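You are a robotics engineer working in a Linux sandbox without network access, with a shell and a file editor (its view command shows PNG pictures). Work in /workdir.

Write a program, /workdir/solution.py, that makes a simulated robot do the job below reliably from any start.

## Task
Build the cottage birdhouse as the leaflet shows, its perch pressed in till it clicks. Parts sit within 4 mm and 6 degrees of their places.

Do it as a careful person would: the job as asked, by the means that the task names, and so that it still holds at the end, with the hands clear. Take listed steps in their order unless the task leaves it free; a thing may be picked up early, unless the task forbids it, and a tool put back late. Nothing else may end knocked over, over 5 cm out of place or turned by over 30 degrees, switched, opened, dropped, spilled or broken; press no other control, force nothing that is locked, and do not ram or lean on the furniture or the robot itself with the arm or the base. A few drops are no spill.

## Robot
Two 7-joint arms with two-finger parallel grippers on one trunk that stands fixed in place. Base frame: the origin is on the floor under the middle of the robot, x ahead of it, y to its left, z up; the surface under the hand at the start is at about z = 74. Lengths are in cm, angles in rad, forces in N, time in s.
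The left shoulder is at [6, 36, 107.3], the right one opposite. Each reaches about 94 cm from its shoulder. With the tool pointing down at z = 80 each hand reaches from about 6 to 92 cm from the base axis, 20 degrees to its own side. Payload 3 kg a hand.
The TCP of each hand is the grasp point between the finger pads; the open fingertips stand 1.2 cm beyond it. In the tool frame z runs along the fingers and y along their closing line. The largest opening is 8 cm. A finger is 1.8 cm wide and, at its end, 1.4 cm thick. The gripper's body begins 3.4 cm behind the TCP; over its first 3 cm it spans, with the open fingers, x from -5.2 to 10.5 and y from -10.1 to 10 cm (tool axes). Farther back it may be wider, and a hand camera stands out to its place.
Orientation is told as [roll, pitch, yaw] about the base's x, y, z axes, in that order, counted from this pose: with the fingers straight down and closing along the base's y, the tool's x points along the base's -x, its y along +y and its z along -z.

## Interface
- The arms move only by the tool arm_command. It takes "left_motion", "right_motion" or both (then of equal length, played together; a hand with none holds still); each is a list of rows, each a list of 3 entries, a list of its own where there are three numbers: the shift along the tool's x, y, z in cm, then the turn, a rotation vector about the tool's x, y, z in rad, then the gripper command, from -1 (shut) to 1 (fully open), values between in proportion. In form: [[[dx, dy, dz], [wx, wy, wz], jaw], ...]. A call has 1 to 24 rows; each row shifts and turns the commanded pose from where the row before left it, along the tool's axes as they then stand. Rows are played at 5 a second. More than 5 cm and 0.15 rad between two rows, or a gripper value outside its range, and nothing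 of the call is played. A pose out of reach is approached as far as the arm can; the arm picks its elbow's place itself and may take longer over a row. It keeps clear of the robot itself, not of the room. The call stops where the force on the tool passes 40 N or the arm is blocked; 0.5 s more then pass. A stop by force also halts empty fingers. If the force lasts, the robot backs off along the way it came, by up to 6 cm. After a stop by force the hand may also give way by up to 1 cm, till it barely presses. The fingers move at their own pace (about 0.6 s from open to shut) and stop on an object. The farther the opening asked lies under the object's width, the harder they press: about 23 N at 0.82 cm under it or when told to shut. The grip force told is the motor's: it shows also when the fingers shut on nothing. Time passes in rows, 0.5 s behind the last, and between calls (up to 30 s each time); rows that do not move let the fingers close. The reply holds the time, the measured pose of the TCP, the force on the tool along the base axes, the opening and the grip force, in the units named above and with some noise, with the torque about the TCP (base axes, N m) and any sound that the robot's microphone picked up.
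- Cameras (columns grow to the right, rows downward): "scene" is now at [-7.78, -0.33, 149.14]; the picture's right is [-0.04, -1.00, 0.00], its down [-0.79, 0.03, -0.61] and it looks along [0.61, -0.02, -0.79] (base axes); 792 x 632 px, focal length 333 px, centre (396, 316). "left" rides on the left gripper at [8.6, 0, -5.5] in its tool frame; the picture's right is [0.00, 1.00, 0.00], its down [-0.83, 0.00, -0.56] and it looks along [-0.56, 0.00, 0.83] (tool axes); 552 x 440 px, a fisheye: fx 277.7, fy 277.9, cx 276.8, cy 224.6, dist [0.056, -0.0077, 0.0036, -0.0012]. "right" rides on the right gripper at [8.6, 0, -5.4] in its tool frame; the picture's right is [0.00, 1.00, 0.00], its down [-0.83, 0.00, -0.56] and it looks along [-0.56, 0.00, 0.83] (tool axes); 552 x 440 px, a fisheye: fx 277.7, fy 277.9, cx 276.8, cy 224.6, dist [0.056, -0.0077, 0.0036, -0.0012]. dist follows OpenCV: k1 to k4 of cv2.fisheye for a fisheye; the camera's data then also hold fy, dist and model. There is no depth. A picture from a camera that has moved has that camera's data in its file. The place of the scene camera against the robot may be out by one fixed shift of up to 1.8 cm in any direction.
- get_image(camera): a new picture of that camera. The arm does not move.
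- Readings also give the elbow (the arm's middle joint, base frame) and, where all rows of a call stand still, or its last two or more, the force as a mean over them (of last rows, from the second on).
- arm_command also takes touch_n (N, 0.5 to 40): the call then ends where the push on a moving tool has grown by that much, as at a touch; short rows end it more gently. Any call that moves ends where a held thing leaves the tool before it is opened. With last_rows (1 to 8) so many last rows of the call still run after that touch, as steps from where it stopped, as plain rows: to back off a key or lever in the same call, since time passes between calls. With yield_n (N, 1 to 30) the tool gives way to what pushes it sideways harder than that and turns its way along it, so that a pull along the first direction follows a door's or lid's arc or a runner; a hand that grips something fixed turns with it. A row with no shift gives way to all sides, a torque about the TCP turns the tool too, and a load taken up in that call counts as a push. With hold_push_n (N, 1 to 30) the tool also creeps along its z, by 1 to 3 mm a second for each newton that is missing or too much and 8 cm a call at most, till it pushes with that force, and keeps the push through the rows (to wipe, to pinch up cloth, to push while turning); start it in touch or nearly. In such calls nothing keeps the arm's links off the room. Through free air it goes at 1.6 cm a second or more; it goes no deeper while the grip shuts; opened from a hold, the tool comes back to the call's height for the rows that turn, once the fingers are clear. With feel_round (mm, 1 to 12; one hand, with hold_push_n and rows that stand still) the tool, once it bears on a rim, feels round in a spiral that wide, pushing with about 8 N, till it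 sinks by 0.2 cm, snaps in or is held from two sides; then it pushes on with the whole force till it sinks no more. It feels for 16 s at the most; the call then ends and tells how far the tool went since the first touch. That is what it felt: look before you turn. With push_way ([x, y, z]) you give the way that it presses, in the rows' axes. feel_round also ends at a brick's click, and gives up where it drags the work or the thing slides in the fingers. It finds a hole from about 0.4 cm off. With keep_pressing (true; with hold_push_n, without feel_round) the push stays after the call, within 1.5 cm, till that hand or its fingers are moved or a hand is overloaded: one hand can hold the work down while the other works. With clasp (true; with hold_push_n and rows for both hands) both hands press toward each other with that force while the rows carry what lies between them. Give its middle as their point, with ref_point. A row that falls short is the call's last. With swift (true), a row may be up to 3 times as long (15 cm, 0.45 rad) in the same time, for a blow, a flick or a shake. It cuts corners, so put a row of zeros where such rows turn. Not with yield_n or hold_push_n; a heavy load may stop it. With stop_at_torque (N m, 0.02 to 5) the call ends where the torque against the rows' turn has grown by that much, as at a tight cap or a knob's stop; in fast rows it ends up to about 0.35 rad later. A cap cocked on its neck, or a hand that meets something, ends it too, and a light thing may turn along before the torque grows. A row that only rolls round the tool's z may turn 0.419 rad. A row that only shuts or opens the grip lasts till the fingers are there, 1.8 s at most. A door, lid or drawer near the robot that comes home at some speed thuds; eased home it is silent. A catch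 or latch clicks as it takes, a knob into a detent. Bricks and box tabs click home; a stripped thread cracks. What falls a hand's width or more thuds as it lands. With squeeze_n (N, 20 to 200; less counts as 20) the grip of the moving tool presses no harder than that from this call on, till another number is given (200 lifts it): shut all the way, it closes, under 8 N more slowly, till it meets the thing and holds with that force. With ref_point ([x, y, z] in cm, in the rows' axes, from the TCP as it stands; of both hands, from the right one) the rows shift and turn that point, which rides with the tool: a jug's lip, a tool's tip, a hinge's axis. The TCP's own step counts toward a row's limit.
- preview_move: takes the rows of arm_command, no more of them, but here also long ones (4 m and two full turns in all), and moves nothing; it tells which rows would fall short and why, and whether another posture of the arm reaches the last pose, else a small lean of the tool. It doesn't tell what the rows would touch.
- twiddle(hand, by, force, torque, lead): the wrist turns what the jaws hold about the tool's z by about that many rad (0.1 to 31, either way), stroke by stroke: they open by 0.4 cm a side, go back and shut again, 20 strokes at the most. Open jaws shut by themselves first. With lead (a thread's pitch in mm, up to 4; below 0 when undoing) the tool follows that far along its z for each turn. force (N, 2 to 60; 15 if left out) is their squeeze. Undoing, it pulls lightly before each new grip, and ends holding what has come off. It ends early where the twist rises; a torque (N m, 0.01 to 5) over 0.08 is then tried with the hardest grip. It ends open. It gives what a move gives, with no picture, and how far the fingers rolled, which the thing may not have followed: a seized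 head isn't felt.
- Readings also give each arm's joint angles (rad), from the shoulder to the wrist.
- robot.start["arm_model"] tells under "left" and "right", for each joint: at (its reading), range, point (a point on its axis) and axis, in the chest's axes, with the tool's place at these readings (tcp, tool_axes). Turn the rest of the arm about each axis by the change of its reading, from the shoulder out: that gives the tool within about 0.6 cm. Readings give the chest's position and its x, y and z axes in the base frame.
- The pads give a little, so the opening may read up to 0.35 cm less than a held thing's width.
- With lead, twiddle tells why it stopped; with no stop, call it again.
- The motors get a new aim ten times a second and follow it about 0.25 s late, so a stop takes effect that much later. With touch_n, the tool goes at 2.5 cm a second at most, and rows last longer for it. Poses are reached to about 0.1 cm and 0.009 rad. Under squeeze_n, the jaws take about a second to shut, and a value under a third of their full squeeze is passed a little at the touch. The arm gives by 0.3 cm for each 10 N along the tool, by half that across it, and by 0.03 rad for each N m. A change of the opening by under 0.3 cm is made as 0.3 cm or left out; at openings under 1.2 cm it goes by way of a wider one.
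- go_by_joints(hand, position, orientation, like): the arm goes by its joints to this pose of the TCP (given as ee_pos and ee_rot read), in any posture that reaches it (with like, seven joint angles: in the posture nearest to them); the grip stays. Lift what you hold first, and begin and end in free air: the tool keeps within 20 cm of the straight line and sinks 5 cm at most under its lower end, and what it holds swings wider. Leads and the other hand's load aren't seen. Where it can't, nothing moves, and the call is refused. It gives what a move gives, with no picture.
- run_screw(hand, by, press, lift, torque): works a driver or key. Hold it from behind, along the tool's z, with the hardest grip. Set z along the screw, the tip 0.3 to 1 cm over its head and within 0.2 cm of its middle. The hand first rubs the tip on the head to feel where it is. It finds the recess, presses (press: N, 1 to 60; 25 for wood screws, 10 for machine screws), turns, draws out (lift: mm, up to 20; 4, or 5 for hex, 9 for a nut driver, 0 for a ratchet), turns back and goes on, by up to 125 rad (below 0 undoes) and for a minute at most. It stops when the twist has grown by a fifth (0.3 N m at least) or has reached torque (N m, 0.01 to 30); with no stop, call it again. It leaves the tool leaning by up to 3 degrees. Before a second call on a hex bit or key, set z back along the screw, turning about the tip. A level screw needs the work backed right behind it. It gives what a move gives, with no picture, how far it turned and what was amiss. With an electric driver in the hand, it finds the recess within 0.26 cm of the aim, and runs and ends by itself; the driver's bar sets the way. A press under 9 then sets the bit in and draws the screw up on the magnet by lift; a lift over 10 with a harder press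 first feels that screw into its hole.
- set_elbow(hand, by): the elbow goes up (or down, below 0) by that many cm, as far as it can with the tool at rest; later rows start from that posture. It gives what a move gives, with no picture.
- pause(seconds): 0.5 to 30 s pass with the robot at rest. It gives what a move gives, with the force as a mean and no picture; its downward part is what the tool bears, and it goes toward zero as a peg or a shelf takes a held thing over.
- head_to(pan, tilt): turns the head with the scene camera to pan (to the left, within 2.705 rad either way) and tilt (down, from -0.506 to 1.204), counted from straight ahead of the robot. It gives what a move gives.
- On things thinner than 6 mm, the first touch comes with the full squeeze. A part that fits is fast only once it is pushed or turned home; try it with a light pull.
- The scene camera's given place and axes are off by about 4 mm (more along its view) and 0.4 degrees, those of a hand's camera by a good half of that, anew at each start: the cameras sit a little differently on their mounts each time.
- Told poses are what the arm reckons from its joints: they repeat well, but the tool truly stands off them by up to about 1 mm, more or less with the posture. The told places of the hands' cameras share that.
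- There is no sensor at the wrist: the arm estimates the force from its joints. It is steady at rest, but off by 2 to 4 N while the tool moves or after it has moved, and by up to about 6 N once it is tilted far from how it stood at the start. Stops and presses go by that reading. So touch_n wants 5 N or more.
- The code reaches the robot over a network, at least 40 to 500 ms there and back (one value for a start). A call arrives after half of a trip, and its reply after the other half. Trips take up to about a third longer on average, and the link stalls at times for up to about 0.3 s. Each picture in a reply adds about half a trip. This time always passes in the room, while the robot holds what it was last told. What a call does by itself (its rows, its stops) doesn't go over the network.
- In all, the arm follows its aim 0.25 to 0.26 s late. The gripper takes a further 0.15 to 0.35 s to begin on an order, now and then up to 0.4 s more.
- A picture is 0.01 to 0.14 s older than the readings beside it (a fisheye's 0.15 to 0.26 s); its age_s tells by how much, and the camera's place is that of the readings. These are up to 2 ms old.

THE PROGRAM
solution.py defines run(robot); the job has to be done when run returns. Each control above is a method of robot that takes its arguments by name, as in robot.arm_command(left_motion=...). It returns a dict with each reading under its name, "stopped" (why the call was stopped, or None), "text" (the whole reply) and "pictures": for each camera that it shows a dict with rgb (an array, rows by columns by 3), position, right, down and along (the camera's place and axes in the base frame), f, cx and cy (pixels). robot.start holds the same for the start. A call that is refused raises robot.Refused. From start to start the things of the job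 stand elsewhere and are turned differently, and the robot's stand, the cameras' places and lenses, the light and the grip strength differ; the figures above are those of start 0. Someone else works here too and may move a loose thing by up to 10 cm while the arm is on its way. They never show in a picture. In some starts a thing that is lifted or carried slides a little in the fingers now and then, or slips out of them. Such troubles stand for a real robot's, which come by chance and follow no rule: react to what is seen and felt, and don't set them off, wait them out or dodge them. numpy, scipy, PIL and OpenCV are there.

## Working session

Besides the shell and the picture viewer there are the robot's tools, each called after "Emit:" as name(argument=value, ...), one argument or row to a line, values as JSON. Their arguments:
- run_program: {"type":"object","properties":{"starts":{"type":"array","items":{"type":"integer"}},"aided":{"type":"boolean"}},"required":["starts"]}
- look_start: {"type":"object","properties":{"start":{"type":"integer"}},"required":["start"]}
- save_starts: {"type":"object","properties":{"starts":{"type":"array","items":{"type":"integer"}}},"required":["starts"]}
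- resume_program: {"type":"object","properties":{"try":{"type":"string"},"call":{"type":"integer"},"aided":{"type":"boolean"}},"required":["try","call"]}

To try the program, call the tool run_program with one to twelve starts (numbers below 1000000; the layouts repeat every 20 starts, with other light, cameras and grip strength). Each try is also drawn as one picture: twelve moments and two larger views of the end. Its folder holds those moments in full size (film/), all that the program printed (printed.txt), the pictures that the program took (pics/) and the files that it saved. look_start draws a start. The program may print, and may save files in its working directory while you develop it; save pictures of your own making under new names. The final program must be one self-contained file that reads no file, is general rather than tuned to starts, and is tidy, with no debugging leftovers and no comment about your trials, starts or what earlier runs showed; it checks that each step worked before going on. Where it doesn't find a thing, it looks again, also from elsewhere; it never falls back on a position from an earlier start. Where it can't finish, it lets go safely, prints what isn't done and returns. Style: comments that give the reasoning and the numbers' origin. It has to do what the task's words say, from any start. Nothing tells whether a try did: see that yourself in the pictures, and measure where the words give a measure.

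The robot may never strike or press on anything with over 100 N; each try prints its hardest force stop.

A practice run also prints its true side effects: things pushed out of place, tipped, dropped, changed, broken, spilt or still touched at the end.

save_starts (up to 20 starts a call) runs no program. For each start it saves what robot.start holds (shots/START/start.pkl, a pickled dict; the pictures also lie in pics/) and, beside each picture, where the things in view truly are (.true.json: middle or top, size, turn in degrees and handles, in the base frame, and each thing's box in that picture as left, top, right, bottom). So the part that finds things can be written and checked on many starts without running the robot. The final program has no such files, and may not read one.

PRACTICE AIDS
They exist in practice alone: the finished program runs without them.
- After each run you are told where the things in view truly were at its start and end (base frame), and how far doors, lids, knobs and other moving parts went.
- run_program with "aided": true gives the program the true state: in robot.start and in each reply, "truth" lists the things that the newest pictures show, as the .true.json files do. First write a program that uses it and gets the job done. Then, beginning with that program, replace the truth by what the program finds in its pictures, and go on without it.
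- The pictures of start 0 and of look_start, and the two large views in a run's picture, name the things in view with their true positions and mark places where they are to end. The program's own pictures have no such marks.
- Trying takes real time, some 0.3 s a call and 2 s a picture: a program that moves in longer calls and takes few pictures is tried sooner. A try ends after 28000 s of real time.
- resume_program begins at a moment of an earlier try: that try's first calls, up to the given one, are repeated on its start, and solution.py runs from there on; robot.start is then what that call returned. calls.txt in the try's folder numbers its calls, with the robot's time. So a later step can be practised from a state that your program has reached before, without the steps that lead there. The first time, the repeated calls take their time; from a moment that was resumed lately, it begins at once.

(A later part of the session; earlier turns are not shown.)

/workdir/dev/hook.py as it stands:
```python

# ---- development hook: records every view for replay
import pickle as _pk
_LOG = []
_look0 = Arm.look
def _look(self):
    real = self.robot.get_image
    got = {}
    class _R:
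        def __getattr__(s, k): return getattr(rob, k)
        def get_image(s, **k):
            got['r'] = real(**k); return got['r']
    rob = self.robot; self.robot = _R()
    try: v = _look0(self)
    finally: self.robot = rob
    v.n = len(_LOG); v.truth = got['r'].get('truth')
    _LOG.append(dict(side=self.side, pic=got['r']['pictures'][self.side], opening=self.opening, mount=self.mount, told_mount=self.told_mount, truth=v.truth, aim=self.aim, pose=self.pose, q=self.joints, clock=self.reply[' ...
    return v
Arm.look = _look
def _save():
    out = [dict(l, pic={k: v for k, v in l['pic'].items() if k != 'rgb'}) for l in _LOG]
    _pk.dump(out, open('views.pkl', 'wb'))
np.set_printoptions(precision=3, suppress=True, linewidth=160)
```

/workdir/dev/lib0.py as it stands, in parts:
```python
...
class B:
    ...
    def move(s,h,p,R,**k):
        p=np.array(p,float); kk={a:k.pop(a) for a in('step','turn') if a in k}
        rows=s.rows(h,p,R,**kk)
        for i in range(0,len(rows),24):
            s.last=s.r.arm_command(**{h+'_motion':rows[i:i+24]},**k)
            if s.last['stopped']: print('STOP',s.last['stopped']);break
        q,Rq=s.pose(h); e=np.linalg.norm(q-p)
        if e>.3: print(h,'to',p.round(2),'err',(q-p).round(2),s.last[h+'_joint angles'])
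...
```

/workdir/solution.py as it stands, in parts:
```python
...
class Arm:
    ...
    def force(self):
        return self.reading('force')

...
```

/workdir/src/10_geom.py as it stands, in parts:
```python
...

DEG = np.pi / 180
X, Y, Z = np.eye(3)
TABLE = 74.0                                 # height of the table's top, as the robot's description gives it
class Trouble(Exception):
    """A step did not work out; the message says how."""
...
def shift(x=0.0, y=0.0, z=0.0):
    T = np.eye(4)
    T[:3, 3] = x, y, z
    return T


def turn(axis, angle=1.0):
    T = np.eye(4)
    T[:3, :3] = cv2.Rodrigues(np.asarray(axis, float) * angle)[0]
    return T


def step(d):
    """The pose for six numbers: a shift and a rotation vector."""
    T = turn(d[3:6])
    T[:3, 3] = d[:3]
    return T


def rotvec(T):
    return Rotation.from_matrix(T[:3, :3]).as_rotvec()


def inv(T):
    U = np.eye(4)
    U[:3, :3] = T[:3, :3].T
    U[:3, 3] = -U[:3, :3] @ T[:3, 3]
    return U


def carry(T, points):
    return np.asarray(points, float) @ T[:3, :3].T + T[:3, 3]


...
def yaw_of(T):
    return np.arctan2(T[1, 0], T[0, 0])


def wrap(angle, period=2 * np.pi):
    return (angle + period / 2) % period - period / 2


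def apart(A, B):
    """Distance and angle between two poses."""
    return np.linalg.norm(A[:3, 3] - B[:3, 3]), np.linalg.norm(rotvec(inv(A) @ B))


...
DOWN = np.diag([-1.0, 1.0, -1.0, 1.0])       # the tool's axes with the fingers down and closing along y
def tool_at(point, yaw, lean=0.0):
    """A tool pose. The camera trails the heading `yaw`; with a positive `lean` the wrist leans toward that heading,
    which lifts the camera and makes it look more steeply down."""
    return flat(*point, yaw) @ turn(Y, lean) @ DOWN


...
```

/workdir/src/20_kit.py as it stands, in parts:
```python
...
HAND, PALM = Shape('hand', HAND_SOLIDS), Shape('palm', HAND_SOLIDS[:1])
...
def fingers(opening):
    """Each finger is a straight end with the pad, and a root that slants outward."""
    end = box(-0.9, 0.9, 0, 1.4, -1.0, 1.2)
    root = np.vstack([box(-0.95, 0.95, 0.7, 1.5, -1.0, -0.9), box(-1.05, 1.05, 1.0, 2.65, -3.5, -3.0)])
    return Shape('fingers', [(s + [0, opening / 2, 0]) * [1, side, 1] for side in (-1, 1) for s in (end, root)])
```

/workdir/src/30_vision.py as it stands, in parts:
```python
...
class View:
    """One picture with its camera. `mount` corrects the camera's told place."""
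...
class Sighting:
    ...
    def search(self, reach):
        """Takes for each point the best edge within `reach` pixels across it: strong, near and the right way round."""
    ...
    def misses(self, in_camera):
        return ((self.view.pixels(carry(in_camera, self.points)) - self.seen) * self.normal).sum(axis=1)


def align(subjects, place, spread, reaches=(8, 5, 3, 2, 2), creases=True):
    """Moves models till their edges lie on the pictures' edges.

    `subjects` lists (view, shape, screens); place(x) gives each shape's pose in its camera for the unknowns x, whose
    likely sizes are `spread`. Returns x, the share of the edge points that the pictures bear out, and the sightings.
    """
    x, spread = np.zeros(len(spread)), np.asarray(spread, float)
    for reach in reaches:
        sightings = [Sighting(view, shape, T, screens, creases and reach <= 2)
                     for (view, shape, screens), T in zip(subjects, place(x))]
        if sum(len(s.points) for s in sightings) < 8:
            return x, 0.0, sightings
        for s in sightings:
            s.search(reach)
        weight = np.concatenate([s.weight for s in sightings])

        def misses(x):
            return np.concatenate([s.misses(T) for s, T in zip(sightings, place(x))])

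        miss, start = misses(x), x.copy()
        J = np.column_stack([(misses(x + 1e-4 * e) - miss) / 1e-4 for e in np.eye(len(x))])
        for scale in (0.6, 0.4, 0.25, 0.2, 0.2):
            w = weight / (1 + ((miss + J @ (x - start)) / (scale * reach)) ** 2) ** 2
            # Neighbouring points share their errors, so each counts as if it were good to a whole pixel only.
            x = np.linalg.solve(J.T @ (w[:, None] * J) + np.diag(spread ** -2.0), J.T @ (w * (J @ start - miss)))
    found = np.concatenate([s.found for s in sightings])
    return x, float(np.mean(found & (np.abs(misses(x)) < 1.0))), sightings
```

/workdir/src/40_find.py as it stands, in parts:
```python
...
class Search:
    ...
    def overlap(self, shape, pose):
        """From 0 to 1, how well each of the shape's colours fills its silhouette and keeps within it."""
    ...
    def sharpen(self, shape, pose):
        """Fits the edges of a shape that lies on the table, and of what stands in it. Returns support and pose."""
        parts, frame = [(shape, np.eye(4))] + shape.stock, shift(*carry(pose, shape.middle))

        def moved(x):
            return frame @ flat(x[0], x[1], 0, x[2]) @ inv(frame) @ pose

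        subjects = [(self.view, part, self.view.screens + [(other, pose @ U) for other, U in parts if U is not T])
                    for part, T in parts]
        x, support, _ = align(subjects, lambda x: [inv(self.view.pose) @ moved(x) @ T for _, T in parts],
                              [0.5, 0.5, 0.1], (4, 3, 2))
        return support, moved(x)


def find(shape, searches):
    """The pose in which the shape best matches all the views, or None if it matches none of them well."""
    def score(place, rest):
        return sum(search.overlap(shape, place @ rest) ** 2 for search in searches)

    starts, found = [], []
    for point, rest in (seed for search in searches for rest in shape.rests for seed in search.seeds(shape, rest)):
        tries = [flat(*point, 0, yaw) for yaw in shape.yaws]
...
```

View /workdir/view/a.png

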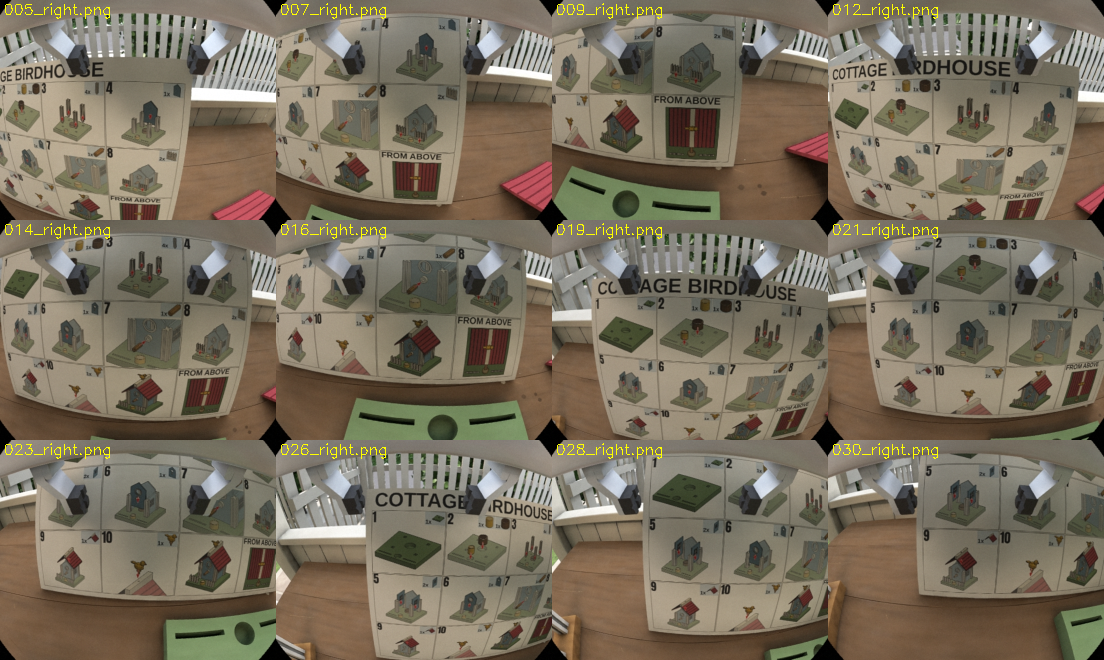

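```bash
cd /workdir && cat > src/50_arm.py <<'E'

# ----------------------------------------------------------------------------------------------------------- arms

def heading(T):
    """The yaw of a tool pose in the sense of tool_at, read from its closing line."""
    return np.arctan2(-T[0, 1], T[1, 1])


class Arm:
    """One arm with its hand. `aim` mirrors the commanded pose, from which the robot counts each row."""

    def __init__(self, robot, side):
        self.robot, self.side, self.reply = robot, side, robot.start
        self.sign = 1 if side == 'left' else -1
        self.aim, self.jaw = self.pose, 1.0
        self.told_mount = inv(self.pose) @ View(robot.start['pictures'][side]).told
        self.mount = None                    # correction of the camera's told place, found on the base
        self.load = None                     # the thing that it holds
        self.settled = True
        # It waits off to its side, where its camera overlooks half the table and the scene camera sees past it.
        self.lookout = tool_at((49, 40 * self.sign, 110), 0, 22 * DEG)

    def reading(self, name):
        return np.array(self.reply[f'{self.side}_{name}'], float)

    @property
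    def pose(self):
        T = shift(*self.reading('ee_pos'))
        T[:3, :3] = Rotation.from_euler('xyz', self.reading('ee_rot')).as_matrix() @ DOWN[:3, :3]
        return T

    @property
    def opening(self):
        return round(float(self.reading('grip_width')), 1)

    def twist(self, T):
        """About how far the last joint is from the middle of its range of 164 degrees either way, and the direction
        from the shoulder to the wrist. Both come from the arm's model."""
        x, y, _ = carry(T, (0, 0, -20.7)) - [6, 36 * self.sign, 0]
        bearing = np.arctan2(y, x)
        return wrap(heading(T) - bearing + 45 * DEG * self.sign), bearing

    def way(self, A, B):
        """The straight way from A to B, as a function of the share gone, with its length and its turn. The heading
        changes for itself, so that a level thing stays level, and goes round the way that the last joint can."""
        a, b = heading(A), heading(B)
        swing = wrap(b - a)
        if abs(swing) > 30 * DEG:
            swing += 2 * np.pi * round((sum(self.twist(B)) - sum(self.twist(A)) - swing) / (2 * np.pi))
        first = turn(Z, -a) @ A
        rest = rotvec(inv(first) @ turn(Z, -b) @ B)

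        def pose(share):
            T = turn(Z, a + share * swing) @ first @ turn(rest, share)
            T[:3, 3] = A[:3, 3] + share * (B[:3, 3] - A[:3, 3])
            return T

        return pose, apart(A, B)[0], abs(swing) + np.linalg.norm(rest)

    def stations(self, A, B, length, angle):
        """Poses on the way from A to B, that much apart at the most."""
        pose, distance, swing = self.way(A, B)
        n = 1 + int(max(distance / length, swing / angle))
        return [pose(k / n) for k in range(1, n + 1)]

    def rows(self, poses):
        """One row for each pose, and the commanded pose after them."""
        rows, aim = [], self.aim
        for T in poses:
            d = inv(aim) @ T
            d = np.r_[d[:3, 3].round(2), rotvec(d).round(4)]       # the robot takes shifts in steps of 0.01 cm
            rows.append([d[:3].tolist(), d[3:].tolist(), self.jaw])
            aim = aim @ step(d)
        return {f'{self.side}_motion': rows}, aim

    def reaches(self, *poses):
        """Asks the robot whether the arm can go through these poses from where it is."""
        line = [T for A, B in zip((self.aim, *poses), poses) for T in self.stations(A, B, 100, 1.2)]
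        return 'every row is in reach' in self.robot.preview_move(**self.rows(line)[0])['text']

    def play(self, poses, **options):
        """Sends one row for each pose. Returns why the call was stopped, or None."""
        rows, aim = self.rows(poses)
        self.reply = self.robot.arm_command(**rows, **options)
        self.aim, self.settled = self.pose if self.reply['stopped'] else aim, False
        return self.reply['stopped']

    def glide(self, T, speed, **options):
        """Goes straight to T at `speed` cm a row at most, easing in and out. Returns why it was stopped, or None."""
        pose, distance, angle = self.way(self.aim, T)
        rows = max(distance / speed, angle / (0.032 * max(speed, 1)))
        calls = max(1, int(np.ceil(rows / 19)))
        n = int(np.ceil(rows / calls))
        pace = np.array([0.3, 0.7] + [1.0] * (n - 2) + [0.6, 0.3, 0.1] if n >= 2 else [0.5, 0.5])
        for call in range(calls):
            stopped = self.play([pose(s) for s in (call + np.cumsum(pace) / pace.sum()) / calls], **options)
            if stopped:
                return stopped
        return None

    def go(self, T, speed=4.0, **options):
        """A move that has to arrive."""
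        if max(apart(self.aim, T)) < 0.005:
            return
        stopped = self.glide(T, speed, **options)
        distance, angle = apart(self.pose, T)
        if stopped or distance > 0.6 or angle > 0.05:
            self.aim = self.pose
            raise Trouble(f'the {self.side} hand fell {distance:.1f} cm and {angle:.2f} rad short: {stopped}')

    def settle(self, T):
        """A fine move. The arm leaves out turns under 0.009 rad, so the last row is made a larger one."""
        self.glide(T @ turn(Z, 0.035), 1.0)
        self.play([T, T])

    def feel(self, way, length, speed, force):
        """Moves along `way` till it has gone `length` or meets `force`. Returns how much is left of that length."""
        goal = self.pose[:3, 3] + length * way
        self.glide(shift(*(length * way)) @ self.aim, speed, touch_n=force)
        return (goal - self.pose[:3, 3]) @ way

    def grip(self, opening):
        """Sets the jaws to an opening in cm; 0 shuts them with their full force."""
        self.jaw = float(np.clip(opening / 4 - 1, -1, 1))
        self.play([self.aim])

    def look(self):
        if not self.settled:                 # the picture is up to 0.26 s old, so the arm has to have rested that long
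            self.reply = self.robot.pause(seconds=0.5)
            self.settled = True
        view = View(self.robot.get_image(camera=self.side)['pictures'][self.side], self.mount)
        view.tool = view.told @ inv(self.told_mount)               # finer than the told angles of the tool
        view.screens = [(fingers(self.opening), view.tool), (PALM, view.tool)]
        return view

    def eye_on(self, point, distance, yaw, lean):
        """The tool pose from which the camera has `point` in the middle of its picture."""
        T = tool_at((0, 0, 0), yaw, lean)
        return shift(*(point - carry(T @ self.told_mount, (0, 0, distance)))) @ T
E
python3 - <<'E'
import re
p='/workdir/src/30_vision.py'; s=open(p).read()
s=s.replace('''    likely sizes are `spread`. Returns x, the share of the edge points that the pictures bear out, and the sightings.
''','''    likely sizes are `spread`. Returns x and, for each subject, the share of its edge points that the picture bears out.
''')
s=s.replace('''            return x, 0.0, sightings
''','''            return x, np.zeros(len(subjects))
''')
s=s.replace('''    found = np.concatenate([s.found for s in sightings])
    return x, float(np.mean(found & (np.abs(misses(x)) < 1.0))), sightings
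''','''    _DBG['align'] = sightings, place(x), J, w  #dbg
    return x, np.array([np.sum(s.found & (np.abs(s.misses(T)) < 1.0)) / max(len(s.points), 20)
                        for s, T in zip(sightings, place(x))])
''')
open(p,'w').write(s.rstrip()+'\n')
p='/workdir/src/40_find.py'; s=open(p).read()
s=s.replace('''        x, support, _ = align(subjects, lambda x: [inv(self.view.pose) @ moved(x) @ T for _, T in parts],
                              [0.5, 0.5, 0.1], (4, 3, 2))
        return support, moved(x)''','''        x, support = align(subjects, lambda x: [inv(self.view.pose) @ moved(x) @ T for _, T in parts],
                           [0.5, 0.5, 0.1], (4, 3, 2))
        return support.mean(), moved(x)''')
s=s.replace('''    def score(place, rest):
        return sum(search.overlap(shape, place @ rest) ** 2 for search in searches)
''','''    def score(place, rest):
        if np.abs(wrap(yaw_of(place) - shape.yaws)).min() > 10 * DEG and not len(shape.points):
            return 0.0
        return sum(search.overlap(shape, place @ rest) ** 2 for search in searches)
''')
open(p,'w').write(s)
p='/workdir/src/10_geom.py'; s=open(p).read()
s=s.replace("DEG = np.pi / 180\n","_DBG = {}  #dbg\ndef dbg(*a): print('   .', *a)  #dbg\nDEG = np.pi / 180\n")
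open(p,'w').write(s)
E
cat > build.sh <<'E'
#!/bin/bash
# build.sh            -> clean solution.py;  build.sh FILE... -> solution.py with dev hook and extra files
cd /workdir; if [ $# -eq 0 ]; then cat src/*.py | grep -v '#dbg' > solution.py; else cat src/*.py dev/hook.py "$@" > solution.py; fi
python3 -m py_compile solution.py && echo built; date
E
head -5 runs/009_start6/calls.txt; tail -30 runs/008_start6/printed.txt | cut -c1-220
```

```text
1 2.6 s arm_command
2 7.1 s arm_command
3 7.2 s preview_move
4 12.3 s arm_command
5 13.5 s pause
up1      e -0.24 -0.04  0.03  w -0.002  0.002 -0.000
up1      e -0.27 -0.06 -0.04  w  0.001  0.001 -0.000
dn.17    e -0.30 -0.05  0.02  w -0.001  0.002 -0.000
dn.17    e -0.23 -0.02  0.00  w -0.001  0.002  0.002
dn.17    e -0.26 -0.04 -0.03  w -0.001  0.000 -0.000
dn.17    e -0.27  0.01 -0.04  w -0.001  0.002 -0.000
dn.17    e -0.27  0.03  0.00  w -0.001  0.002 -0.000
dn.17    e -0.25  0.02  0.02  w -0.001  0.002 -0.000
dn.17    e -0.27  0.05 -0.00  w -0.001  0.002 -0.000
dn.17    e -0.30  0.03 -0.03  w -0.000  0.000 -0.000
up1      e -0.25  0.05  0.02  w -0.002  0.001  0.002
up1      e -0.27  0.02  0.03  w -0.002 -0.001  0.000
up1      e -0.24 -0.03  0.00  w -0.002  0.001  0.002
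up1      e -0.27 -0.02  0.02  w -0.000  0.002 -0.000
touch    e -0.24  0.02  0.02  w -0.002  0.001  0.002
touch    e -0.27  0.04 -0.01  w -0.002  0.001 -0.000
touch    e -0.25 -0.02  0.03  w -0.002  0.001  0.002
touch    e -0.27  0.05 -0.05  w -0.000  0.000 -0.000
poke     e -0.30 -0.02  0.00  w -0.000  0.000 -0.000
poke     e -0.26  0.01 -0.05  w -0.000  0.000 -0.000
poke     e -0.27  0.02 -0.05  w -0.000  0.000 -0.000
poke     e -0.28  0.03 -0.06  w -0.000  0.000 -0.000
poke     e -0.32  0.05  0.00  w -0.000  0.000 -0.000
poke     e -0.30 -0.01 -0.08  w -0.002  0.000  0.002
big      e -0.23  0.00 -0.04  w -0.003 -0.004  0.002
big      e -0.18  0.05 -0.06  w -0.001 -0.006 -0.001
big      e -0.20  0.12 -0.22  w -0.005 -0.006  0.005
bigw     e -0.22  0.10 -0.07  w -0.006  0.000  0.001
bigw     e -0.23 -0.00 -0.03  w -0.003 -0.005  0.004
bigw     e -0.28 -0.04 -0.00  w -0.003 -0.005 -0.002
```

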